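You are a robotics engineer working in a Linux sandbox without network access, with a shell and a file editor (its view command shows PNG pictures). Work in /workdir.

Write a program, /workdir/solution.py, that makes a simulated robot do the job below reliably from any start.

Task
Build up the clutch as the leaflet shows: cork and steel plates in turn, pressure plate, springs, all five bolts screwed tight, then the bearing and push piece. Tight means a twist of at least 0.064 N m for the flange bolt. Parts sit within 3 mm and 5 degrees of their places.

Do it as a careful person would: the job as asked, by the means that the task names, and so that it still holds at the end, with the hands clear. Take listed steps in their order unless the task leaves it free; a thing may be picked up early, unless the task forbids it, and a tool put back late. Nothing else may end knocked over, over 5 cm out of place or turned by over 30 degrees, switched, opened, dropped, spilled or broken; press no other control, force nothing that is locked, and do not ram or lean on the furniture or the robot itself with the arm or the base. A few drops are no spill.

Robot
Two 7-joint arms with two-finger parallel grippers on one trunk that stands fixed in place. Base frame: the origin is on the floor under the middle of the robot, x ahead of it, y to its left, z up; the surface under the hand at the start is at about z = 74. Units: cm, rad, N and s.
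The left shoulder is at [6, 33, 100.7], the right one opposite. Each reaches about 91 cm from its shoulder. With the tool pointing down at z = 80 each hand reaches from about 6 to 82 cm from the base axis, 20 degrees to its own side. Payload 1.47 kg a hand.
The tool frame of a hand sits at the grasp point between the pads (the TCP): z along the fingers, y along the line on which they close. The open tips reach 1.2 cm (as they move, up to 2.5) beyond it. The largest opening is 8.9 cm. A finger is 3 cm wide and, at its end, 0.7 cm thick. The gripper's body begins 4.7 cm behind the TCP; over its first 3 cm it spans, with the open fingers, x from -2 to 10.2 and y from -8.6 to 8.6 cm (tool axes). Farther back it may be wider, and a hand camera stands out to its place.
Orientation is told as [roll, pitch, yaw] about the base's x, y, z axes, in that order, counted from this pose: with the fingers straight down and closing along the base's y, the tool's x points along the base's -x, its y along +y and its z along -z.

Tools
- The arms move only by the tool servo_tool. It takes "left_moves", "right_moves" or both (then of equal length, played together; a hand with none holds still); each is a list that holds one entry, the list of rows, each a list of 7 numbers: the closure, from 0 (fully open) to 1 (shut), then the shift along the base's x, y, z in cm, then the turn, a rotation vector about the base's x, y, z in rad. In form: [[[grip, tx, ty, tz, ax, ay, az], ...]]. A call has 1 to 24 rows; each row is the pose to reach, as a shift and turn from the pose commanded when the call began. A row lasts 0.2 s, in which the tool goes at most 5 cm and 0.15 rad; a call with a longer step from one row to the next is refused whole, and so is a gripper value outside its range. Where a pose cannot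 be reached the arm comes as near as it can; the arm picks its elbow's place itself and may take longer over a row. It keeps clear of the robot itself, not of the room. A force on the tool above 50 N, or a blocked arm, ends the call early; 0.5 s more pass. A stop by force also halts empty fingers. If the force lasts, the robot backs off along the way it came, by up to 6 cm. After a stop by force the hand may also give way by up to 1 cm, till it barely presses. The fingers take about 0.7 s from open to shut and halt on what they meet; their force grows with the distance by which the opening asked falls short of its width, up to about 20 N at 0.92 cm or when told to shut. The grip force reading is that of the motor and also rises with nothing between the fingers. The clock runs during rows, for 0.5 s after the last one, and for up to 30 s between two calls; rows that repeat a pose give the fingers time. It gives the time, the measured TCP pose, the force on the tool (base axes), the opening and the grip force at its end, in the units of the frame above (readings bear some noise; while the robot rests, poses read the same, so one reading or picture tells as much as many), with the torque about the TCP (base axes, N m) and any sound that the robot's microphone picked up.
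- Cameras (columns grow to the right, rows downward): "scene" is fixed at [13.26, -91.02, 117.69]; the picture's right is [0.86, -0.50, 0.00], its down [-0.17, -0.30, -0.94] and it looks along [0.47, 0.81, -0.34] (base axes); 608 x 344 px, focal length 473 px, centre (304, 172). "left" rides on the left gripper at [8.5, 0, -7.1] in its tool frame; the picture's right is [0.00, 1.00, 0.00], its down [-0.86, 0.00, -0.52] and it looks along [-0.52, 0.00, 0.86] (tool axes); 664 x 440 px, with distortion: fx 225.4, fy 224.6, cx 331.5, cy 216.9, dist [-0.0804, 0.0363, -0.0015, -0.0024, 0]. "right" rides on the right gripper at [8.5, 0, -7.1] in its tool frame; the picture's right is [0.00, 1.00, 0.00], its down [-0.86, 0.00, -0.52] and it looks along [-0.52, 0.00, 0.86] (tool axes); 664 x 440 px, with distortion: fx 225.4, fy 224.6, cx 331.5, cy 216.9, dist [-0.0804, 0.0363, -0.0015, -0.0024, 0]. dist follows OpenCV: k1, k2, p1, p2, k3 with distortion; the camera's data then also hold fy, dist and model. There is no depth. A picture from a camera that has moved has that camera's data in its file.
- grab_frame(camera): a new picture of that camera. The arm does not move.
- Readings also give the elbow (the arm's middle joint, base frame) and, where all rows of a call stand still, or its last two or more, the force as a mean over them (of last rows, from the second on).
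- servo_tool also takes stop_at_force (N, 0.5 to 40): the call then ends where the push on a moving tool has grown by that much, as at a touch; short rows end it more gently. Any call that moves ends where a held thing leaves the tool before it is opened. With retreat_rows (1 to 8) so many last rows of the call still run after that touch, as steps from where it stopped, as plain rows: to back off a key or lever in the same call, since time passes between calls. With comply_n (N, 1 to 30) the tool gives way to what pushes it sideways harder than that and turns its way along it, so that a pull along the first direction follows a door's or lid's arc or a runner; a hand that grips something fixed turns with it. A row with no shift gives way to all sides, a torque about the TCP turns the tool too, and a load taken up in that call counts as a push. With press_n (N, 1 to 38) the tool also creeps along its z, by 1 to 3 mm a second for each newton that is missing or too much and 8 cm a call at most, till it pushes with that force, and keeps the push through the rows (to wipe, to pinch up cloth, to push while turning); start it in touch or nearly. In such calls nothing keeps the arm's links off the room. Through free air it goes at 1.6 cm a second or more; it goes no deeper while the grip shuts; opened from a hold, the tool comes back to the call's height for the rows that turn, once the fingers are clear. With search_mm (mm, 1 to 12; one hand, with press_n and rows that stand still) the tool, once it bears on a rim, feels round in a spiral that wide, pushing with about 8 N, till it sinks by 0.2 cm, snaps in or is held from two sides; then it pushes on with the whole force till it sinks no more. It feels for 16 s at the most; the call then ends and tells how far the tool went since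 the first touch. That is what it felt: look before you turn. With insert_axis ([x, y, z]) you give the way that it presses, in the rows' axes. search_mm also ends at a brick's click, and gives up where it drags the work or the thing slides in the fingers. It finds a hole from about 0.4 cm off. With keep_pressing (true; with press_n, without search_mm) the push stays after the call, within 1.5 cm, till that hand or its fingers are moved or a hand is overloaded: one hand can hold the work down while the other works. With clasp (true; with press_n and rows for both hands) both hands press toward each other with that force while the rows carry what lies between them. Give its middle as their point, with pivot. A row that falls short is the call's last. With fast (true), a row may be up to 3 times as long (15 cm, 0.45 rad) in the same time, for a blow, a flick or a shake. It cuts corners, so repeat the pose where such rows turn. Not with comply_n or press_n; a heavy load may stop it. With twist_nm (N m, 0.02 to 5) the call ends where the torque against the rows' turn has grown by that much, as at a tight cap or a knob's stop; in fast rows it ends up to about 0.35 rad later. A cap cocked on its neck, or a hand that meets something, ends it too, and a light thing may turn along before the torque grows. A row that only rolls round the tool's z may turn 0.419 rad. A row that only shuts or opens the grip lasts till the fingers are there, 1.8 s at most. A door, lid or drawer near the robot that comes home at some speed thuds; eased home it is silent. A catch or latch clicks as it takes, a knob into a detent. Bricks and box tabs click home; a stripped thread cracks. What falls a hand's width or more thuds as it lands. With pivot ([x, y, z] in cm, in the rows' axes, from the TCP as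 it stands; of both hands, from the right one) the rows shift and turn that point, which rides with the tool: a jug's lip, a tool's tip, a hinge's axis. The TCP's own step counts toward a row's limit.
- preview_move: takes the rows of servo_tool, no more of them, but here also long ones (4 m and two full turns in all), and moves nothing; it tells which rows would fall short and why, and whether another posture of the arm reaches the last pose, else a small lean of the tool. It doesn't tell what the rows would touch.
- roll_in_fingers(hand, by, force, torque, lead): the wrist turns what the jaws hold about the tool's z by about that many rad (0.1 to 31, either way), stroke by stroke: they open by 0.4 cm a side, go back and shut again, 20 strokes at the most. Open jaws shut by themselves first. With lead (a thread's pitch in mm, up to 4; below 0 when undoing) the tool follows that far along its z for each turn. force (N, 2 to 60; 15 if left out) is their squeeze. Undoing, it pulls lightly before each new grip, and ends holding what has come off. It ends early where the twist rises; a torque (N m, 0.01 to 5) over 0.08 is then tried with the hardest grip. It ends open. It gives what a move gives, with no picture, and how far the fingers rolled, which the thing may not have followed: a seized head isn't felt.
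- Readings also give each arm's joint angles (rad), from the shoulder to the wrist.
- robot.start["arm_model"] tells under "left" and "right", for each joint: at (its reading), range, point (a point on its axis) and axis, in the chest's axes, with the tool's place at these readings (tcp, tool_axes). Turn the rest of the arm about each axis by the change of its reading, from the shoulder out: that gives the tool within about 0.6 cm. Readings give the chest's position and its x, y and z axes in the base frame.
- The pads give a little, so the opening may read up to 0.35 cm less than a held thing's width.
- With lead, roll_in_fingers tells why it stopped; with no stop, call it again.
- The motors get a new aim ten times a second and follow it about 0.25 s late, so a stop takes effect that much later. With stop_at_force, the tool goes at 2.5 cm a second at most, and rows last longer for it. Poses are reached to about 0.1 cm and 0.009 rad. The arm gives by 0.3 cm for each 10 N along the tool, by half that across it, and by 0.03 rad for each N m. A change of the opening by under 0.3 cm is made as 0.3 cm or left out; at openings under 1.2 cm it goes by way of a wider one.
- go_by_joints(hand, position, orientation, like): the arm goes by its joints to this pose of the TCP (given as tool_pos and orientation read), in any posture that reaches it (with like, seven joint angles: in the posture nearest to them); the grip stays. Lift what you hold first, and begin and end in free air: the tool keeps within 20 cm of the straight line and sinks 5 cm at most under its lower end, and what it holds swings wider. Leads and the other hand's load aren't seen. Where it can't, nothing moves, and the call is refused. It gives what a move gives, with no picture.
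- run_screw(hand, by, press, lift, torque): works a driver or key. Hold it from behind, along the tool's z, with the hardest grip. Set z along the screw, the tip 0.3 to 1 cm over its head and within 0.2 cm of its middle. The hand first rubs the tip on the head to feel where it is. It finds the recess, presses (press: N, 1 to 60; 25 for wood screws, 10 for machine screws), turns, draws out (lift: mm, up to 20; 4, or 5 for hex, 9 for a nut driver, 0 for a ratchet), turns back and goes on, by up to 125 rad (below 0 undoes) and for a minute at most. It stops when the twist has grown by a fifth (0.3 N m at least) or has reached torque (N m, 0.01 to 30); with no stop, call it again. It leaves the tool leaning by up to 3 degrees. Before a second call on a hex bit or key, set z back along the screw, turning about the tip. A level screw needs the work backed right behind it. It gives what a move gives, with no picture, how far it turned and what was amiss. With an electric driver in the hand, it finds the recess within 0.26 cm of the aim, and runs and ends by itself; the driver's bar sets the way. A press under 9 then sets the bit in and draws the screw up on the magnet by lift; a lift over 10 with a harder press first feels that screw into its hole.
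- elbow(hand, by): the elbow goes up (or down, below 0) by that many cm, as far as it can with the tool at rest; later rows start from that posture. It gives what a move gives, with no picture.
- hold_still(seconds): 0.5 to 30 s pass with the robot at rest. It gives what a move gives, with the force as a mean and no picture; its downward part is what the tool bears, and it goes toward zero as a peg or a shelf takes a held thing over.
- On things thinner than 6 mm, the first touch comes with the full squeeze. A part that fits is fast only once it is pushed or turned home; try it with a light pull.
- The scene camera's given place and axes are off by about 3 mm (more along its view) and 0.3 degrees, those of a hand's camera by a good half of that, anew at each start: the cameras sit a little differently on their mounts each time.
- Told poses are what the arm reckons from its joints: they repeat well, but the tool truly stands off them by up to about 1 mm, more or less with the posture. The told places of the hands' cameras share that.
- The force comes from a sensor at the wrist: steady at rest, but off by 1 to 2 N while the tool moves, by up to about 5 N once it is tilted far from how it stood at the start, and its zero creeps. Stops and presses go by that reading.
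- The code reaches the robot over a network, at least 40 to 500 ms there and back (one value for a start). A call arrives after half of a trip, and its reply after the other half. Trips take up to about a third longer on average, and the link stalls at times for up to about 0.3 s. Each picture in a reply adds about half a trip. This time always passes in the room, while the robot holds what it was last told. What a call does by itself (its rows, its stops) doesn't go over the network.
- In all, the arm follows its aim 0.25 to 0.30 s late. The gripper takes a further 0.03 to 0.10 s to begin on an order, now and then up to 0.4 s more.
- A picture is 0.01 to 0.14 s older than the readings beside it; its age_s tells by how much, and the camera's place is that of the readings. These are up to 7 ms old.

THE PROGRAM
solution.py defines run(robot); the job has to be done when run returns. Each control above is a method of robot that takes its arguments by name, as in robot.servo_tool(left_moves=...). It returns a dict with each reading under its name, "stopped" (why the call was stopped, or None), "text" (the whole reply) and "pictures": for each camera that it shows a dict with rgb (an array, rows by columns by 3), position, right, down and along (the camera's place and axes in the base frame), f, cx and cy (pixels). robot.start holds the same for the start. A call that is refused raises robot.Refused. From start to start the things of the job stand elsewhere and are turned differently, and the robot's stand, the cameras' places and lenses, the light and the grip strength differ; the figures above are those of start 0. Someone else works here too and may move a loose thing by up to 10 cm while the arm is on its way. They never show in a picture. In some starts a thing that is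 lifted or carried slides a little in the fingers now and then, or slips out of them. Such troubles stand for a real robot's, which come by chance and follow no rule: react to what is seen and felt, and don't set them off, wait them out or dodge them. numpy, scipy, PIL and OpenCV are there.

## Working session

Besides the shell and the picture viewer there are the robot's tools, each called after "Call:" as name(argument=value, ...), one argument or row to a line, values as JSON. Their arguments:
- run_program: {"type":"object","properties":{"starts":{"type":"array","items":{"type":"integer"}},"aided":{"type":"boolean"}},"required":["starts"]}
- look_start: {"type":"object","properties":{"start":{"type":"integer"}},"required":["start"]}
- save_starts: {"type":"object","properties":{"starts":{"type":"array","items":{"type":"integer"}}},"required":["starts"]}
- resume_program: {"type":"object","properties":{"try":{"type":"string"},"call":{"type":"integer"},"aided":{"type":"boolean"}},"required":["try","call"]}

Start 0 reads:
time: 0.0
left_tool_pos: [40.18, 23.03, 107.33]
left_orientation: [0.0, 0.0, 0.0]
left_contact_force: [0.0, 0.0, 0.0]
left_ft_torque: [0.0, 0.0, 0.0]
left_finger_gap: 8.88
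left_gripper_force: 0.0
left_joint angles: [0.744, -0.45, -0.361, 2.138, -0.157, 1.431, -2.702]
left_elbow: [1.1, 39.99, 129.18]
right_tool_pos: [46.73, -14.76, 103.27]
right_orientation: [0.0, -0.002, 0.0]
right_contact_force: [0.0, 0.0, 0.0]
right_ft_torque: [0.0, 0.0, 0.0]
right_finger_gap: 8.88
right_gripper_force: 0.0
right_joint angles: [1.765, -0.351, -1.175, 1.962, -0.333, 1.332, -2.447]
right_elbow: [12.31, -40.09, 128.92]
chest position: [0.0, 0.0, 100.7]
chest axes: [[1.0, -0.0002, 0.0], [0.0002, 1.0, 0.0], [0.0, 0.0, 1.0]]
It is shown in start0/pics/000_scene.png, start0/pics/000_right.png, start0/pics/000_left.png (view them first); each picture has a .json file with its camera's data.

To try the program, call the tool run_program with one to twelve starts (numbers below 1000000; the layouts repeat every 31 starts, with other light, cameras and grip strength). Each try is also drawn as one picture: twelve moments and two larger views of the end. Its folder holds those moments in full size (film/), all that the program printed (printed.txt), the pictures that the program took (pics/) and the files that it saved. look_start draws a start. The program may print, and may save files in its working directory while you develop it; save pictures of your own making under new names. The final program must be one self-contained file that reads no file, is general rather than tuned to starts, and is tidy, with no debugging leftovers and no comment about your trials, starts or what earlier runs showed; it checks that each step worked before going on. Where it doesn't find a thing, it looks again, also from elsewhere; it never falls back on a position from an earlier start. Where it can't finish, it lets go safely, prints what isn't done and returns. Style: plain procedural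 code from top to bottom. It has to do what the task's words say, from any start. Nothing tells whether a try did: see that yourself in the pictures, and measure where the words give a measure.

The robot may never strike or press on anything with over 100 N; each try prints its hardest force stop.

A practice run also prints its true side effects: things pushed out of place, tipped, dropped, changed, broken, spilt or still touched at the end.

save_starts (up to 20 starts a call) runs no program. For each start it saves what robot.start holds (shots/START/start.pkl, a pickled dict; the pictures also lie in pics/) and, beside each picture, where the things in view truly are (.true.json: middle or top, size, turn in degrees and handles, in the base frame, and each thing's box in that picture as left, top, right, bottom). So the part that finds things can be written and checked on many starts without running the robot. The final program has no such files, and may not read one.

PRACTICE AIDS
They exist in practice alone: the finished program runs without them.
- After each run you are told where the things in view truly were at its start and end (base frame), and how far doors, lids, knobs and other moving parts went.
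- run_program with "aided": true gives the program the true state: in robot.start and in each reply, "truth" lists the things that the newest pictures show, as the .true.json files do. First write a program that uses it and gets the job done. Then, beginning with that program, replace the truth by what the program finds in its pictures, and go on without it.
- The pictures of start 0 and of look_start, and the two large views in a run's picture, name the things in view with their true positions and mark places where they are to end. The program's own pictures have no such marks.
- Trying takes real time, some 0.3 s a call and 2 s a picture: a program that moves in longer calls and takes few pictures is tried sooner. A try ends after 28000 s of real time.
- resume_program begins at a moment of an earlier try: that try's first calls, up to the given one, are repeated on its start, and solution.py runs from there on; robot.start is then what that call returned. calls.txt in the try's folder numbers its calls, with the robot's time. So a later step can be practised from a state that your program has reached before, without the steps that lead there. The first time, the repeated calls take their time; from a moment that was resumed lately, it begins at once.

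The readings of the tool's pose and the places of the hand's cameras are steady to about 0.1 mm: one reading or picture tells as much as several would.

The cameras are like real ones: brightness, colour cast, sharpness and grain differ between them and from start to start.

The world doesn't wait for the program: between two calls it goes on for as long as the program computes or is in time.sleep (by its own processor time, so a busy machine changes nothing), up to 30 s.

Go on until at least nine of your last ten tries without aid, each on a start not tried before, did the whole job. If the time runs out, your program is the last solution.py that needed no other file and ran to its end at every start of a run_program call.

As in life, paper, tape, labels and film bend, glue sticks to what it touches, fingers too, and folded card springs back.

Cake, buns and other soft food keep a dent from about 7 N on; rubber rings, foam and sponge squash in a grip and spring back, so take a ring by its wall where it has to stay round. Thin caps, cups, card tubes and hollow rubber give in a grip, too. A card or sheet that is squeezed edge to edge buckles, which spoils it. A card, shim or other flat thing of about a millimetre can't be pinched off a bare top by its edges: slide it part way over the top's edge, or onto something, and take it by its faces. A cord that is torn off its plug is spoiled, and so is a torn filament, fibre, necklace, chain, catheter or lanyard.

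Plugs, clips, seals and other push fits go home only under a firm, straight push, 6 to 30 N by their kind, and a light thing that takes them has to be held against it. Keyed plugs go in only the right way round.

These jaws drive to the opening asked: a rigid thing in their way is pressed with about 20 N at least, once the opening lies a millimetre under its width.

```bash
cd /workdir; ls -laR . | head -50; cat start0/pics/*.json; nproc; free -g; python3 -c "import cv2, scipy, numpy; print(cv2.__version__, scipy.__version__, numpy.__version__)"
```

```text
.:
total 16
drwxr-xr-x  4 agent agent 4096 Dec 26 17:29 .
drwxr-xr-x 22 root  root  4096 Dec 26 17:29 ..
drwxr-xr-x  2 agent agent 4096 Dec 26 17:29 pics
drwxr-xr-x  3 agent agent 4096 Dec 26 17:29 start0

./pics:
total 8
drwxr-xr-x 2 agent agent 4096 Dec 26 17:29 .
drwxr-xr-x 4 agent agent 4096 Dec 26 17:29 ..

./start0:
total 12
drwxr-xr-x 3 agent agent 4096 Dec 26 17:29 .
drwxr-xr-x 4 agent agent 4096 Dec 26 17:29 ..
drwxr-xr-x 2 agent agent 4096 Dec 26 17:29 pics

./start0/pics:
total 1188
drwxr-xr-x 2 agent agent   4096 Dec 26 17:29 .
drwxr-xr-x 3 agent agent   4096 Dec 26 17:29 ..
-rw-r--r-- 1 agent agent    268 Jan  1  1970 000_left.json
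-rw-r--r-- 1 agent agent 460987 Jan  1  1970 000_left.png
-rw-r--r-- 1 agent agent    274 Jan  1  1970 000_right.json
-rw-r--r-- 1 agent agent 371528 Jan  1  1970 000_right.png
-rw-r--r-- 1 agent agent    196 Jan  1  1970 000_scene.json
-rw-r--r-- 1 agent agent 358971 Jan  1  1970 000_scene.png
{"position": [31.65, 23.05, 114.38], "right": [0.0, 1.0, -0.0001], "down": [0.8549, 0.0, 0.5188], "along": [0.5188, -0.0001, -0.8549], "f": 225.4, "cx": 331.5, "cy": 216.9, "fy": 224.6, "dist": [-0.0804, 0.0363, -0.0015, -0.0024, 0], "model": "radial", "age_s": 0.052}{"position": [38.13, -14.78, 110.32], "right": [0.0004, 1.0, -0.0005], "down": [0.854, -0.0001, 0.5203], "along": [0.5203, -0.0006, -0.854], "f": 225.4, "cx": 331.5, "cy": 216.9, "fy": 224.6, "dist": [-0.0804, 0.0363, -0.0015, -0.0024, 0], "model": "radial", "age_s": 0.046}{"position": [13.26, -91.02, 117.69], "right": [0.8639, -0.5036, 0.0], "down": [-0.1737, -0.2979, -0.9387], "along": [0.4727, 0.8109, -0.3448], "f": 472.6, "cx": 304.0, "cy": 172.0, "age_s": 0.07}2
               total        used        free      shared  buff/cache   available
Mem:               3           0           3           0           0           3
Swap:              0           0           0
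4.12.0 1.16.1 2.3.5
```

View /workdir/start0/pics/000_scene.png

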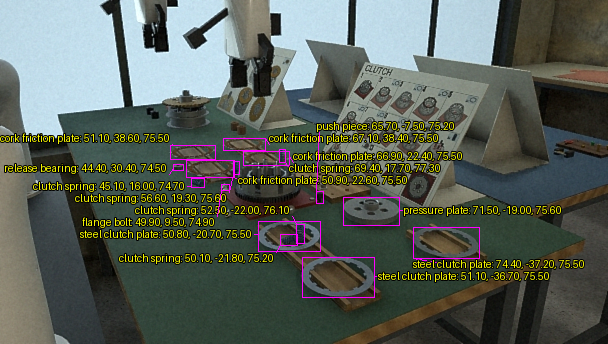

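View /workdir/start0/pics/000_right.png

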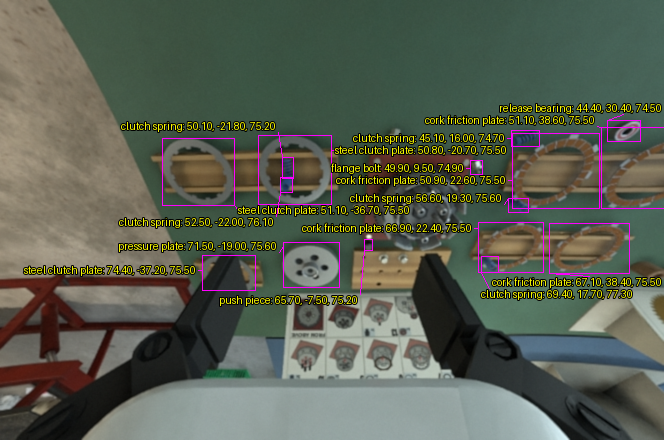

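View /workdir/start0/pics/000_left.png

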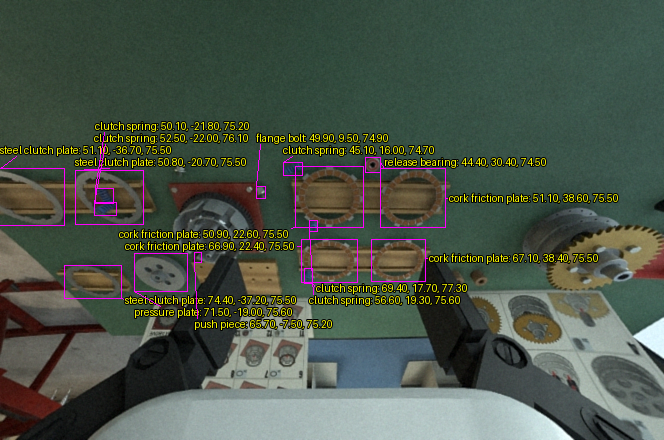

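Call:
save_starts(
  starts=[0,1,2,3,4,5,6,7,8,9,10,11,12,13,14,15,16,17,18,19],
)

```text
shots/0: start.pkl, pics/000_scene.true.json, pics/000_right.true.json, pics/000_left.true.json
shots/1: start.pkl, pics/000_scene.true.json, pics/000_right.true.json, pics/000_left.true.json
shots/2: start.pkl, pics/000_scene.true.json, pics/000_right.true.json, pics/000_left.true.json
shots/3: start.pkl, pics/000_scene.true.json, pics/000_right.true.json, pics/000_left.true.json
shots/4: start.pkl, pics/000_scene.true.json, pics/000_right.true.json, pics/000_left.true.json
shots/5: start.pkl, pics/000_scene.true.json, pics/000_right.true.json, pics/000_left.true.json
shots/6: start.pkl, pics/000_scene.true.json, pics/000_right.true.json, pics/000_left.true.json
shots/7: start.pkl, pics/000_scene.true.json, pics/000_right.true.json, pics/000_left.true.json
shots/8: start.pkl, pics/000_scene.true.json, pics/000_right.true.json, pics/000_left.true.json
shots/9: start.pkl, pics/000_scene.true.json, pics/000_right.true.json, pics/000_left.true.json
shots/10: start.pkl, pics/000_scene.true.json, pics/000_right.true.json, pics/000_left.true.json
shots/11: start.pkl, pics/000_scene.true.json, pics/000_right.true.json, pics/000_left.true.json
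shots/12: start.pkl, pics/000_scene.true.json, pics/000_right.true.json, pics/000_left.true.json
shots/13: start.pkl, pics/000_scene.true.json, pics/000_right.true.json, pics/000_left.true.json
shots/14: start.pkl, pics/000_scene.true.json, pics/000_right.true.json, pics/000_left.true.json
shots/15: start.pkl, pics/000_scene.true.json, pics/000_right.true.json, pics/000_left.true.json
shots/16: start.pkl, pics/000_scene.true.json, pics/000_right.true.json, pics/000_left.true.json
shots/17: start.pkl, pics/000_scene.true.json, pics/000_right.true.json, pics/000_left.true.json
shots/18: start.pkl, pics/000_scene.true.json, pics/000_right.true.json, pics/000_left.true.json
shots/19: start.pkl, pics/000_scene.true.json, pics/000_right.true.json, pics/000_left.true.json
```

Call:
look_start(
  start=1,
)

```text
time: 0.0
left_tool_pos: [49.39, 1.48, 102.4]
left_orientation: [0.0, 0.0, 0.0]
left_contact_force: [0.0, 0.0, 0.0]
left_ft_torque: [0.0, 0.0, 0.0]
left_finger_gap: 8.88
left_gripper_force: 0.0
left_joint angles: [0.304, 0.211, 0.365, 1.632, -0.077, 1.314, -2.461]
left_elbow: [15.9, 27.92, 128.3]
right_tool_pos: [44.05, -45.36, 103.01]
right_orientation: [0.0, 0.0, 0.005]
right_contact_force: [0.0, 0.0, 0.0]
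right_ft_torque: [0.0, 0.0, 0.0]
right_finger_gap: 8.88
right_gripper_force: 0.1
right_joint angles: [-1.22, -0.391, 0.773, 2.126, 0.279, 1.312, 2.576]
right_elbow: [6.8, -24.52, 129.21]
chest position: [0.02, 0.01, 100.71]
chest axes: [[1.0, -0.0002, 0.0], [0.0002, 1.0, 0.0], [0.0, 0.0, 1.0]]
pictures: runs/002_start1/pics/000_scene.png, runs/002_start1/pics/000_right.png, runs/002_start1/pics/000_left.png
```

Call:
save_starts(
  starts=[20,21,22,23,24,25,26,27,28,29,30],
)

```text
shots/20: start.pkl, pics/000_scene.true.json, pics/000_right.true.json, pics/000_left.true.json
shots/21: start.pkl, pics/000_scene.true.json, pics/000_right.true.json, pics/000_left.true.json
shots/22: start.pkl, pics/000_scene.true.json, pics/000_right.true.json, pics/000_left.true.json
shots/23: start.pkl, pics/000_scene.true.json, pics/000_right.true.json, pics/000_left.true.json
shots/24: start.pkl, pics/000_scene.true.json, pics/000_right.true.json, pics/000_left.true.json
shots/25: start.pkl, pics/000_scene.true.json, pics/000_right.true.json, pics/000_left.true.json
shots/26: start.pkl, pics/000_scene.true.json, pics/000_right.true.json, pics/000_left.true.json
shots/27: start.pkl, pics/000_scene.true.json, pics/000_right.true.json, pics/000_left.true.json
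shots/28: start.pkl, pics/000_scene.true.json, pics/000_right.true.json, pics/000_left.true.json
shots/29: start.pkl, pics/000_scene.true.json, pics/000_right.true.json, pics/000_left.true.json
shots/30: start.pkl, pics/000_scene.true.json, pics/000_right.true.json, pics/000_left.true.json
```

```bash
cd /workdir; ls shots/0 shots/0/pics; cat shots/0/pics/000_right.true.json; echo; python3 -c "
import pickle
d=pickle.load(open('shots/0/start.pkl','rb'))
for k,v in d.items():
    if k=='pictures':
        for c,p in v.items(): print(c,{a:(b if a!='rgb' else b.shape) for a,b in p.items()})
    else: print(k,':',v)
"
```

```text
shots/0:
pics
start.pkl

shots/0/pics:
000_left.json
000_left.png
000_left.true.json
000_right.json
000_right.png
000_right.true.json
000_scene.json
000_scene.png
000_scene.true.json
{"time_s": 0.0, "things": [{"name": "cork friction plate", "centre": [50.9, 22.6, 75.5], "size": [12.9, 12.9, 0.3], "yaw": -91.0, "tilt": 0, "foot_top_z": [75.4, 75.7], "box": [512, 133, 599, 208]}, {"name": "steel clutch plate", "centre": [50.8, -20.7, 75.5], "size": [11.8, 11.8, 0.2], "yaw": -78.0, "tilt": 0, "foot_top_z": [75.4, 75.6], "box": [258, 135, 331, 204]}, {"name": "cork friction plate", "centre": [51.1, 38.6, 75.5], "size": [12.9, 12.9, 0.3], "yaw": -65.0, "tilt": 0, "foot_top_z": [75.4, 75.7], "box": [601, 127, 736, 208]}, {"name": "steel clutch plate", "centre": [51.1, -36.7, 75.5], "size": [11.8, 11.8, 0.2], "yaw": -56.0, "tilt": 0, "foot_top_z": [75.4, 75.6], "box": [162, 138, 234, 205]}, {"name": "cork friction plate", "centre": [66.9, 22.4, 75.5], "size": [12.9, 12.9, 0.3], "yaw": -39.0, "tilt": 0, "foot_top_z": [75.4, 75.7], "box": [478, 222, 543, 272]}, {"name": "steel clutch plate", "centre": [74.4, -37.2, 75.5], "size": [11.8, 11.8, 0.2], "yaw":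 -37.0, "tilt": 0, "foot_top_z": [75.4, 75.6], "box": [202, 255, 255, 290]}, {"name": "cork friction plate", "centre": [67.1, 38.4, 75.5], "size": [12.9, 12.9, 0.3], "yaw": -13.0, "tilt": 0, "foot_top_z": [75.4, 75.7], "box": [549, 223, 629, 273]}, {"name": "pressure plate", "centre": [71.5, -19.0, 75.6], "size": [11.6, 11.6, 3.2], "yaw": -73.0, "tilt": 0, "foot_top_z": [74.0, 77.2], "box": [283, 242, 339, 287]}, {"name": "clutch spring", "centre": [69.4, 17.7, 77.3], "size": [1.6, 1.6, 3.2], "yaw": 104.0, "tilt": 0, "foot_top_z": [75.7, 78.9], "box": [481, 256, 498, 272]}, {"name": "clutch spring", "centre": [52.5, -22.0, 76.1], "size": [1.6, 1.6, 3.2], "yaw": -119.0, "tilt": 0, "foot_top_z": [74.5, 77.7], "box": [280, 177, 292, 192]}, {"name": "clutch spring", "centre": [56.6, 19.3, 75.6], "size": [1.6, 1.6, 3.2], "yaw": -111.0, "tilt": 0, "foot_top_z": [74.0, 77.2], "box": [508, 198, 528, 212]}, {"name": "clutch spring", "centre": [45.1, 16.0, 74.7], "size": [1.6, 1.6, 3.2], "yaw": -158.0, "tilt": 90, "foot_top_z": [73.7, 75.7], "box": [511, 130, 539, 146]}, {"name": "clutch spring", "centre": [50.1, -21.8, 75.2], "size": [1.6, 1.6, 3.2], "yaw": 91.0, "tilt": 90, "foot_top_z": [74.2, 76.2], "box": [282, 157, 293, 178]}, {"name": "release bearing", "centre": [44.4, 30.4, 74.5], "size": [2.6, 2.6, 1.0], "yaw": 103.0, "tilt": 180, "foot_top_z": [74.0, 75.0], "box": [607, 120, 640, 141]}, {"name": "push piece", "centre": [65.7, -7.5, 75.2], "size": [1.6, 1.6, 2.4], "yaw": -9.0, "tilt": 0, "foot_top_z": [74.0, 76.4], "box": [364, 239, 372, 250]}, {"name": "flange bolt", "centre": [49.9, 9.5, 74.9], "size": [1.8, 1.8, 2.2], "yaw": 118.0, "tilt": 104, "foot_top_z": [73.5, 76.2], "box": [470, 160, 482, 174]}]}
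stopped : None
text : time: 0.0
left_tool_pos: [40.18, 23.03, 107.33]
left_orientation: [0.0, 0.0, 0.0]
left_contact_force: [0.0, 0.0, 0.0]
left_ft_torque: [0.0, 0.0, 0.0]
left_finger_gap: 8.88
left_gripper_force: 0.0
left_joint angles: [0.744, -0.45, -0.361, 2.138, -0.157, 1.431, -2.702]
left_elbow: [1.1, 39.99, 129.18]
right_tool_pos: [46.73, -14.76, 103.27]
right_orientation: [0.0, -0.002, 0.0]
right_contact_force: [0.0, 0.0, 0.0]
right_ft_torque: [0.0, 0.0, 0.0]
right_finger_gap: 8.88
right_gripper_force: 0.0
right_joint angles: [1.765, -0.351, -1.175, 1.962, -0.333, 1.332, -2.447]
right_elbow: [12.31, -40.09, 128.92]
chest position: [0.0, 0.0, 100.7]
chest axes: [[1.0, -0.0002, 0.0], [0.0002, 1.0, 0.0], [0.0, 0.0, 1.0]]
time : 0.0
left_tool_pos : [40.18, 23.03, 107.33]
left_orientation : [0.0, 0.0, 0.0]
left_contact_force : [0.0, 0.0, 0.0]
left_ft_torque : [0.0, 0.0, 0.0]
left_finger_gap : 8.88
left_gripper_force : 0.0
left_joint angles : [0.744, -0.45, -0.361, 2.138, -0.157, 1.431, -2.702]
left_elbow : [1.1, 39.99, 129.18]
right_tool_pos : [46.73, -14.76, 103.27]
right_orientation : [0.0, -0.002, 0.0]
right_contact_force : [0.0, 0.0, 0.0]
right_ft_torque : [0.0, 0.0, 0.0]
right_finger_gap : 8.88
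right_gripper_force : 0.0
right_joint angles : [1.765, -0.351, -1.175, 1.962, -0.333, 1.332, -2.447]
right_elbow : [12.31, -40.09, 128.92]
chest position : [0.0, 0.0, 100.7]
chest axes : [[1.0, -0.0002, 0.0], [0.0002, 1.0, 0.0], [0.0, 0.0, 1.0]]
scene {'position': array([ 13.26, -91.02, 117.69]), 'right': array([ 0.8639, -0.5036,  0.    ]), 'down': array([-0.1737, -0.2979, -0.9387]), 'along': array([ 0.4727,  0.8109, -0.3448]), 'f': 472.6, 'cx': 304.0, 'cy': 172.0, 'age_s': 0.07, 'rgb': (344, 608, 3)}
right {'position': array([ 38.13, -14.78, 110.32]), 'right': array([ 4.e-04,  1.e+00, -5.e-04]), 'down': array([ 8.540e-01, -1.000e-04,  5.203e-01]), 'along': array([ 5.203e-01, -6.000e-04, -8.540e-01]), 'f': 225.4, 'cx': 331.5, 'cy': 216.9, 'fy': 224.6, 'dist': array([-0.0804,  0.0363, -0.0015, -0.0024,  0.    ]), 'model': 'radial', 'age_s': 0.046, 'rgb': (440, 664, 3)}
left {'position': array([ 31.65,  23.05, 114.38]), 'right': array([ 0.e+00,  1.e+00, -1.e-04]), 'down': array([0.8549, 0.    , 0.5188]), 'along': array([ 5.188e-01, -1.000e-04, -8.549e-01]), 'f': 225.4, 'cx': 331.5, 'cy': 216.9, 'fy': 224.6, 'dist': array([-0.0804,  0.0363, -0.0015, -0.0024,  0.    ]), 'model': 'radial', 'age_s': 0.052, 'rgb': (440, 664, 3)}
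arm_model : {'left': {'at': [0.74403, -0.45117, -0.36111, 2.13785, -0.15656, 1.43169, -2.70247], 'range': [[-3.05433, 3.05433], [-2.02458, 2.05949], [-3.05433, 3.05433], [-0.05236, 3.15905], [-3.05433, 3.05433], [-1.65806, 3.10669], [-3.05433, 3.05433]], 'point': [[6.0, 33.0, 0.0], [6.0, 33.0, 0.0], [-3.4, 41.65, 26.37], [1.11, 40.02, 28.51], [33.3, 26.27, 31.32], [33.3, 26.27, 31.32], [40.17, 23.05, 21.61]], 'axis': [[0.0, 0.0, -1.0], [0.6772, 0.7358, 0.0], [0.3208, -0.2953, -0.9], [0.3996, 0.9036, -0.154], [-0.8966, 0.4203, 0.1394], [0.4245, 0.9054, 0.0003], [0.0006, -0.0006, 1.0]], 'slides': [False, False, False, False, False, False, False], 'tcp': [40.16, 23.05, 6.63], 'tool_axes': [[-1.0, -0.0007, 0.0006], [-0.0007, 1.0, 0.0006], [-0.0006, 0.0006, -1.0]]}, 'right': {'at': [1.76488, -0.34994, -1.17478, 1.96227, -0.33266, 1.33151, -2.44765], 'range': [[-3.05433, 3.05433], [-2.02458, 2.05949], [-3.05433, 3.05433], [-0.05236, 3.15905], [-3.05433, 3.05433], [-1.65806, 3.10669], [-3.05433, 3.05433]], 'point': [[6.0, -33.0, 0.0], [6.0, -33.0, 0.0], [7.94, -42.86, 27.52], [12.32, -40.06, 28.22], [40.85, -19.6, 27.25], [40.85, -19.6, 27.25], [46.71, -14.74, 17.56]], 'axis': [[0.0, 0.0, 1.0], [-0.9812, -0.1929, 0.0], [0.0661, -0.3365, 0.9394], [-0.5456, 0.776, 0.3164], [0.747, 0.6215, -0.2361], [-0.6398, 0.7686, -0.001], [0.0014, -0.0002, -1.0]], 'slides': [False, False, False, False, False, False, False], 'tcp': [46.73, -14.75, 2.58], 'tool_axes': [[-1.0, -0.0002, -0.0014], [-0.0002, 1.0, -0.0002], [0.0014, -0.0002, -1.0]]}}
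```

View /workdir/runs/002_start1/pics/000_scene.png

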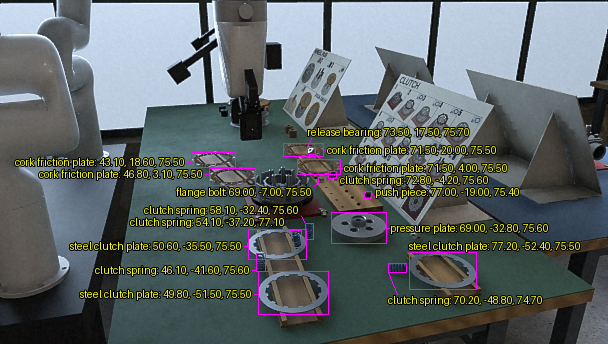

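```bash
cd /workdir; mkdir -p dev view; cat > dev/util.py <<'EOF'
import pickle, json, glob, numpy as np, cv2
def load(s): return pickle.load(open(f'/workdir/shots/{s}/start.pkl','rb'))
def truth(s):
    out=[]
    for c in ('scene','right','left'):
        for t in json.load(open(f'/workdir/shots/{s}/pics/000_{c}.true.json'))['things']:
            if not any(o['name']==t['name'] and o['centre']==t['centre'] for o in out): out.append(t)
    return out
def save(n,rgb): cv2.imwrite('/workdir/view/'+n+'.png',np.ascontiguousarray(rgb[...,::-1]))
EOF
cd dev; python3 -c "
from util import *
for s in range(31):
    T=truth(s); d=load(s)
    print('---',s,d['left_tool_pos'],d['right_tool_pos'],d['chest position'], d['pictures']['scene']['position'])
    for t in sorted(T,key=lambda t:t['name']): print('   ',t['name'],t['centre'],t['size'],t['yaw'],t['tilt'],t['foot_top_z'], {k:v for k,v in t.items() if k not in ('name','centre','size','yaw','tilt','foot_top_z','box')} or '')
" > all_truth.txt; head -150 all_truth.txt
python3 -c "
from util import *
d=load(0)
for c in ('scene','left','right'):
    save('s0_'+c,cv2.resize(d['pictures'][c]['rgb'],None,fx=2.5,fy=2.5,interpolation=cv2.INTER_CUBIC))
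"
```

```text
--- 0 [40.18, 23.03, 107.33] [46.73, -14.76, 103.27] [0.0, 0.0, 100.7] [ 13.26 -91.02 117.69]
    clutch spring [69.4, 17.7, 77.3] [1.6, 1.6, 3.2] 104.0 0 [75.7, 78.9] 
    clutch spring [52.5, -22.0, 76.1] [1.6, 1.6, 3.2] -119.0 0 [74.5, 77.7] 
    clutch spring [56.6, 19.3, 75.6] [1.6, 1.6, 3.2] -111.0 0 [74.0, 77.2] 
    clutch spring [45.1, 16.0, 74.7] [1.6, 1.6, 3.2] -158.0 90 [73.7, 75.7] 
    clutch spring [50.1, -21.8, 75.2] [1.6, 1.6, 3.2] 91.0 90 [74.2, 76.2] 
    cork friction plate [50.9, 22.6, 75.5] [12.9, 12.9, 0.3] -91.0 0 [75.4, 75.7] 
    cork friction plate [51.1, 38.6, 75.5] [12.9, 12.9, 0.3] -65.0 0 [75.4, 75.7] 
    cork friction plate [66.9, 22.4, 75.5] [12.9, 12.9, 0.3] -39.0 0 [75.4, 75.7] 
    cork friction plate [67.1, 38.4, 75.5] [12.9, 12.9, 0.3] -13.0 0 [75.4, 75.7] 
    flange bolt [49.9, 9.5, 74.9] [1.8, 1.8, 2.2] 118.0 104 [73.5, 76.2] 
    pressure plate [71.5, -19.0, 75.6] [11.6, 11.6, 3.2] -73.0 0 [74.0, 77.2] 
    push piece [65.7, -7.5, 75.2] [1.6, 1.6, 2.4] -9.0 0 [74.0, 76.4] 
    release bearing [44.4, 30.4, 74.5] [2.6, 2.6, 1.0] 103.0 180 [74.0, 75.0] 
    steel clutch plate [50.8, -20.7, 75.5] [11.8, 11.8, 0.2] -78.0 0 [75.4, 75.6] 
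    steel clutch plate [51.1, -36.7, 75.5] [11.8, 11.8, 0.2] -56.0 0 [75.4, 75.6] 
    steel clutch plate [74.4, -37.2, 75.5] [11.8, 11.8, 0.2] -37.0 0 [75.4, 75.6] 
--- 1 [49.39, 1.48, 102.4] [44.05, -45.36, 103.01] [0.02, 0.01, 100.71] [  33.65 -113.55  120.97]
    clutch spring [54.1, -37.2, 77.1] [1.6, 1.6, 3.2] -112.0 9 [75.4, 78.8] 
    clutch spring [72.8, -4.2, 75.6] [1.6, 1.6, 3.2] 123.0 50 [73.8, 77.4] 
    clutch spring [70.2, -48.8, 74.7] [1.6, 1.6, 3.2] 76.0 90 [73.7, 75.7] 
    clutch spring [58.1, -32.4, 75.6] [1.6, 1.6, 3.2] -28.0 0 [74.0, 77.2] 
    clutch spring [46.1, -41.6, 75.6] [1.6, 1.6, 3.2] 143.0 0 [74.0, 77.2] 
    cork friction plate [46.8, 3.1, 75.5] [12.9, 12.9, 0.3] -77.0 0 [75.4, 75.7] 
    cork friction plate [43.1, 18.6, 75.5] [12.9, 12.9, 0.3] -51.0 0 [75.4, 75.7] 
    cork friction plate [71.5, 4.0, 75.5] [12.9, 12.9, 0.3] -38.0 0 [75.4, 75.7] 
    cork friction plate [71.5, 20.0, 75.5] [12.9, 12.9, 0.3] -12.0 0 [75.4, 75.7] 
    flange bolt [69.0, -7.0, 75.5] [1.8, 1.8, 2.2] -90.0 0 [74.4, 76.6] 
    pressure plate [69.0, -32.8, 75.6] [11.6, 11.6, 3.2] -6.0 0 [74.0, 77.2] 
    push piece [77.0, -19.0, 75.4] [1.6, 1.6, 2.4] -90.0 0 [74.2, 76.6] 
    release bearing [73.5, 17.5, 75.7] [2.6, 2.6, 1.0] 56.0 42 [74.1, 77.3] 
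    steel clutch plate [50.6, -35.5, 75.5] [11.8, 11.8, 0.2] -82.0 0 [75.4, 75.6] 
    steel clutch plate [49.8, -51.5, 75.5] [11.8, 11.8, 0.2] -60.0 0 [75.4, 75.6] 
    steel clutch plate [77.2, -52.4, 75.5] [11.8, 11.8, 0.2] -34.0 0 [75.4, 75.6] 
--- 2 [43.67, 15.24, 106.8] [44.36, -23.22, 107.54] [0.0, 0.01, 100.7] [ 10.29  66.56 122.95]
    clutch spring [54.3, 2.3, 76.5] [1.6, 1.6, 3.2] 109.0 61 [74.9, 78.1] 
    clutch spring [70.6, -46.9, 75.0] [1.6, 1.6, 3.2] 30.0 102 [73.7, 76.3] 
    clutch spring [66.1, -27.4, 75.6] [1.6, 1.6, 3.2] 9.0 0 [74.0, 77.2] 
    clutch spring [76.9, 6.5, 75.6] [1.6, 1.6, 3.2] 75.0 0 [74.0, 77.2] 
    clutch spring [71.4, -2.9, 75.2] [1.6, 1.6, 3.2] 87.0 90 [74.2, 76.2] 
    cork friction plate [49.7, 2.8, 75.5] [12.9, 12.9, 0.3] -79.0 0 [75.4, 75.7] 
    cork friction plate [46.6, 18.5, 75.5] [12.9, 12.9, 0.3] -53.0 0 [75.4, 75.7] 
    cork friction plate [71.5, -1.0, 75.5] [12.9, 12.9, 0.3] -38.0 0 [75.4, 75.7] 
    cork friction plate [71.5, 15.0, 75.5] [12.9, 12.9, 0.3] -12.0 0 [75.4, 75.7] 
    flange bolt [69.0, -12.0, 75.5] [1.8, 1.8, 2.2] -90.0 0 [74.4, 76.6] 
    pressure plate [70.2, -38.8, 75.6] [11.6, 11.6, 3.2] -74.0 0 [74.0, 77.2] 
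    push piece [77.0, -24.0, 75.4] [1.6, 1.6, 2.4] -90.0 0 [74.2, 76.6] 
    release bearing [70.5, 6.6, 75.0] [2.6, 2.6, 1.0] 24.0 0 [74.5, 75.5] 
    steel clutch plate [52.4, -40.8, 75.5] [11.8, 11.8, 0.2] -73.0 0 [75.4, 75.6] 
    steel clutch plate [53.9, -56.7, 75.5] [11.8, 11.8, 0.2] -51.0 0 [75.4, 75.6] 
    steel clutch plate [71.3, -55.0, 75.5] [11.8, 11.8, 0.2] -23.0 0 [75.4, 75.6] 
--- 3 [42.13, 19.18, 106.78] [44.05, -13.98, 106.29] [-0.01, -0.02, 100.71] [  2.61 -90.79 132.85]
    clutch spring [40.8, 8.1, 75.6] [1.6, 1.6, 3.2] 160.0 0 [74.0, 77.2] 
    clutch spring [63.7, 8.8, 74.9] [1.6, 1.6, 3.2] -96.0 98 [73.7, 76.2] 
    clutch spring [46.6, -19.3, 75.6] [1.6, 1.6, 3.2] 135.0 0 [74.0, 77.2] 
    clutch spring [72.5, 9.4, 75.7] [1.6, 1.6, 3.2] 112.0 109 [74.2, 77.2] 
    clutch spring [81.8, 14.3, 75.6] [1.6, 1.6, 3.2] 62.0 0 [74.0, 77.2] 
    cork friction plate [48.7, 9.9, 75.5] [12.9, 12.9, 0.3] -97.0 0 [75.4, 75.7] 
    cork friction plate [50.7, 25.8, 75.5] [12.9, 12.9, 0.3] -71.0 0 [75.4, 75.7] 
    cork friction plate [71.6, 9.0, 75.5] [12.9, 12.9, 0.3] -39.0 0 [75.4, 75.7] 
    cork friction plate [71.5, 25.0, 75.5] [12.9, 12.9, 0.3] -12.0 0 [75.4, 75.7] 
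    flange bolt [69.0, -2.0, 75.5] [1.8, 1.8, 2.2] -90.0 0 [74.4, 76.6] 
    pressure plate [71.5, -29.0, 75.6] [11.6, 11.6, 3.2] -73.0 0 [74.0, 77.2] 
    push piece [77.0, -14.0, 75.4] [1.6, 1.6, 2.4] -90.0 0 [74.2, 76.6] 
    release bearing [62.0, 21.1, 74.5] [2.6, 2.6, 1.0] 173.0 0 [74.0, 75.0] 
    steel clutch plate [55.5, -29.4, 75.5] [11.8, 11.8, 0.2] -83.0 0 [75.4, 75.6] 
    steel clutch plate [54.4, -45.3, 75.5] [11.8, 11.8, 0.2] -61.0 0 [75.4, 75.6] 
    steel clutch plate [72.0, -45.1, 75.5] [11.8, 11.8, 0.2] -31.0 0 [75.4, 75.6] 
--- 4 [46.01, 27.1, 103.42] [46.51, -17.91, 107.4] [-0.01, 0.01, 100.71] [ 27.85 -91.63 125.33]
    clutch spring [80.1, 28.5, 75.6] [1.6, 1.6, 3.2] -20.0 0 [74.0, 77.2] 
    clutch spring [65.9, -4.2, 75.6] [1.6, 1.6, 3.2] 180.0 0 [74.0, 77.2] 
    clutch spring [58.9, -7.8, 76.4] [1.6, 1.6, 3.2] -175.0 0 [74.8, 78.0] 
    clutch spring [78.0, -8.2, 77.0] [1.6, 1.6, 3.2] 123.0 0 [75.4, 78.6] 
    clutch spring [50.9, -36.8, 77.2] [1.6, 1.6, 3.2] 116.0 0 [75.6, 78.8] 
    cork friction plate [47.7, 21.1, 75.5] [12.9, 12.9, 0.3] -86.0 0 [75.4, 75.7] 
    cork friction plate [46.5, 37.0, 75.5] [12.9, 12.9, 0.3] -60.0 0 [75.4, 75.7] 
    cork friction plate [71.5, 19.0, 75.5] [12.9, 12.9, 0.3] -38.0 0 [75.4, 75.7] 
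    cork friction plate [71.5, 35.0, 75.5] [12.9, 12.9, 0.3] -12.0 0 [75.4, 75.7] 
    flange bolt [42.7, 3.7, 74.9] [1.8, 1.8, 2.2] 63.0 108 [73.7, 76.1] 
    pressure plate [67.5, -20.1, 75.6] [11.6, 11.6, 3.2] -90.0 0 [74.0, 77.2] 
    push piece [77.0, -4.0, 75.4] [1.6, 1.6, 2.4] -90.0 0 [74.2, 76.6] 
    release bearing [52.2, -8.2, 75.3] [2.6, 2.6, 1.0] 168.0 0 [74.8, 75.8] 
    steel clutch plate [50.9, -19.8, 75.5] [11.8, 11.8, 0.2] -99.0 0 [75.4, 75.6] 
    steel clutch plate [45.5, -34.8, 75.5] [11.8, 11.8, 0.2] -77.0 0 [75.4, 75.6] 
    steel clutch plate [76.3, -34.7, 75.5] [11.8, 11.8, 0.2] -20.0 0 [75.4, 75.6] 
--- 5 [43.73, 28.41, 103.47] [38.79, -5.35, 107.81] [0.01, -0.01, 100.7] [ 17.43  95.54 123.11]
    clutch spring [58.9, 13.1, 76.4] [1.6, 1.6, 3.2] -64.0 0 [74.8, 78.0] 
    clutch spring [52.1, 33.3, 76.1] [1.6, 1.6, 3.2] 130.0 0 [74.5, 77.7] 
    clutch spring [59.0, 38.7, 75.6] [1.6, 1.6, 3.2] 174.0 0 [74.0, 77.2] 
    clutch spring [50.9, 25.7, 75.2] [1.6, 1.6, 3.2] 40.0 90 [74.2, 76.2] 
    clutch spring [50.2, -3.0, 74.7] [1.6, 1.6, 3.2] -83.0 90 [73.7, 75.7] 
    cork friction plate [51.3, 25.7, 75.5] [12.9, 12.9, 0.3] -88.0 0 [75.4, 75.7] 
    cork friction plate [50.8, 41.7, 75.5] [12.9, 12.9, 0.3] -62.0 0 [75.4, 75.7] 
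    cork friction plate [67.2, 26.2, 75.5] [12.9, 12.9, 0.3] -35.0 0 [75.4, 75.7] 
    cork friction plate [66.8, 42.2, 75.5] [12.9, 12.9, 0.3] -10.0 0 [75.4, 75.7] 
    flange bolt [49.3, 11.8, 74.9] [1.8, 1.8, 2.2] 7.0 108 [73.7, 76.1] 
    pressure plate [73.3, -14.6, 75.6] [11.6, 11.6, 3.2] -85.0 0 [74.0, 77.2] 
    push piece [82.0, 1.0, 75.4] [1.6, 1.6, 2.4] -90.0 0 [74.2, 76.6] 
    release bearing [76.1, 34.7, 74.5] [2.6, 2.6, 1.0] -153.0 0 [74.0, 75.0] 
    steel clutch plate [53.8, -13.0, 75.5] [11.8, 11.8, 0.2] -80.0 0 [75.4, 75.6] 
    steel clutch plate [53.6, -29.0, 75.5] [11.8, 11.8, 0.2] -58.0 0 [75.4, 75.6] 
    steel clutch plate [82.0, -31.9, 75.5] [11.8, 11.8, 0.2] -42.0 0 [75.4, 75.6] 
--- 6 [34.12, 19.17, 112.3] [44.68, -11.88, 101.38] [-0.01, 0.01, 100.71] [ 24.97  93.54 119.13]
    clutch spring [45.9, -10.0, 75.6] [1.6, 1.6, 3.2] -93.0 0 [74.0, 77.2] 
    clutch spring [65.9, 26.6, 75.6] [1.6, 1.6, 3.2] 175.0 0 [74.0, 77.2] 
    clutch spring [59.5, 7.7, 76.4] [1.6, 1.6, 3.2] 58.0 0 [74.8, 78.0] 
    clutch spring [57.1, -26.3, 75.6] [1.6, 1.6, 3.2] 45.0 0 [74.0, 77.2] 
    clutch spring [54.4, -20.4, 75.9] [1.6, 1.6, 3.2] -151.0 117 [74.2, 77.6] 
    cork friction plate [52.6, 22.3, 75.5] [12.9, 12.9, 0.3] -82.0 0 [75.4, 75.7] 
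    cork friction plate [51.2, 38.5, 75.5] [12.9, 12.9, 0.3] -59.0 0 [75.4, 75.7] 
    cork friction plate [71.5, 19.0, 75.5] [12.9, 12.9, 0.3] -38.0 0 [75.4, 75.7] 
    cork friction plate [71.5, 35.0, 75.5] [12.9, 12.9, 0.3] -12.0 0 [75.4, 75.7] 
    flange bolt [69.0, 8.0, 75.5] [1.8, 1.8, 2.2] -90.0 0 [74.4, 76.6] 
    pressure plate [71.5, -19.0, 75.6] [11.6, 11.6, 3.2] -73.0 0 [74.0, 77.2] 
    push piece [77.0, -4.0, 75.4] [1.6, 1.6, 2.4] -90.0 0 [74.2, 76.6] 
    release bearing [49.4, 29.3, 75.9] [2.6, 2.6, 1.0] -136.0 0 [75.4, 76.4] 
    steel clutch plate [52.5, -20.6, 75.5] [11.8, 11.8, 0.2] -82.0 0 [75.4, 75.6] 
    steel clutch plate [51.7, -36.6, 75.5] [11.8, 11.8, 0.2] -60.0 0 [75.4, 75.6] 
    steel clutch plate [71.5, -35.0, 75.5] [11.8, 11.8, 0.2] -35.0 0 [75.4, 75.6] 
--- 7 [37.52, 27.13, 110.64] [44.17, -13.89, 101.79] [-0.01, -0.01, 100.71] [ 35.89 -92.76 119.61]
    clutch spring [79.2, 24.8, 75.6] [1.6, 1.6, 3.2] 110.0 0 [74.0, 77.2] 
    clutch spring [65.3, 27.8, 74.7] [1.6, 1.6, 3.2] -96.0 90 [73.7, 75.7] 
    clutch spring [50.7, 12.9, 74.7] [1.6, 1.6, 3.2] 177.0 90 [73.7, 75.7] 
    clutch spring [42.6, -26.8, 75.6] [1.6, 1.6, 3.2] 162.0 0 [74.0, 77.2] 
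    clutch spring [47.4, -21.9, 75.2] [1.6, 1.6, 3.2] 89.0 90 [74.2, 76.2] 
    cork friction plate [48.9, 21.6, 75.5] [12.9, 12.9, 0.3] -92.0 0 [75.4, 75.7] 
    cork friction plate [49.5, 37.6, 75.5] [12.9, 12.9, 0.3] -66.0 0 [75.4, 75.7] 
    cork friction plate [71.5, 19.0, 75.5] [12.9, 12.9, 0.3] -38.0 0 [75.4, 75.7] 
    cork friction plate [71.5, 35.0, 75.5] [12.9, 12.9, 0.3] -12.0 0 [75.4, 75.7] 
    flange bolt [69.0, 8.0, 75.5] [1.8, 1.8, 2.2] -90.0 0 [74.4, 76.6] 
    pressure plate [71.5, -19.0, 75.6] [11.6, 11.6, 3.2] -73.0 0 [74.0, 77.2] 
    push piece [59.2, -9.3, 75.2] [1.6, 1.6, 2.4] -172.0 0 [74.0, 76.4] 
    release bearing [77.0, -6.2, 75.9] [2.6, 2.6, 1.0] 114.0 0 [75.4, 76.4] 
    steel clutch plate [47.4, -20.4, 75.5] [11.8, 11.8, 0.2] -79.0 0 [75.4, 75.6] 
    steel clutch plate [47.3, -36.4, 75.5] [11.8, 11.8, 0.2] -57.0 0 [75.4, 75.6] 
    steel clutch plate [66.0, -36.1, 75.5] [11.8, 11.8, 0.2] -31.0 0 [75.4, 75.6] 
--- 8 [39.81, 23.57, 104.8] [43.64, -15.43, 101.9] [-0.0, 0.01, 100.7] [ 28.66  98.17 112.63]
    clutch spring [45.5, 17.5, 76.1] [1.6, 1.6, 3.2] 110.0 0 [74.5, 77.7] 
    clutch spring [76.6, 23.3, 75.6] [1.6, 1.6, 3.2] -88.0 0 [74.0, 77.2] 
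    clutch spring [81.4, 26.6, 75.6] [1.6, 1.6, 3.2] 104.0 0 [74.0, 77.2] 
    clutch spring [72.9, 26.4, 76.1] [1.6, 1.6, 3.2] -122.0 0 [74.5, 77.7] 
    clutch spring [53.8, -28.2, 76.1] [1.6, 1.6, 3.2] -76.0 0 [74.5, 77.7] 
    cork friction plate [44.5, 21.0, 75.5] [12.9, 12.9, 0.3] -91.0 0 [75.4, 75.7] 
    cork friction plate [44.7, 37.0, 75.5] [12.9, 12.9, 0.3] -65.0 0 [75.4, 75.7] 
    cork friction plate [71.5, 19.0, 75.5] [12.9, 12.9, 0.3] -38.0 0 [75.4, 75.7] 
    cork friction plate [71.4, 34.9, 75.5] [12.9, 12.9, 0.3] -13.0 0 [75.4, 75.7] 
    flange bolt [69.0, 8.0, 75.5] [1.8, 1.8, 2.2] -90.0 0 [74.4, 76.6] 
    pressure plate [71.5, -19.0, 75.6] [11.6, 11.6, 3.2] -73.0 0 [74.0, 77.2] 
    push piece [77.0, -4.0, 75.4] [1.6, 1.6, 2.4] -90.0 0 [74.2, 76.6] 
    release bearing [72.5, 31.8, 75.0] [2.6, 2.6, 1.0] 89.0 0 [74.5, 75.5] 
```

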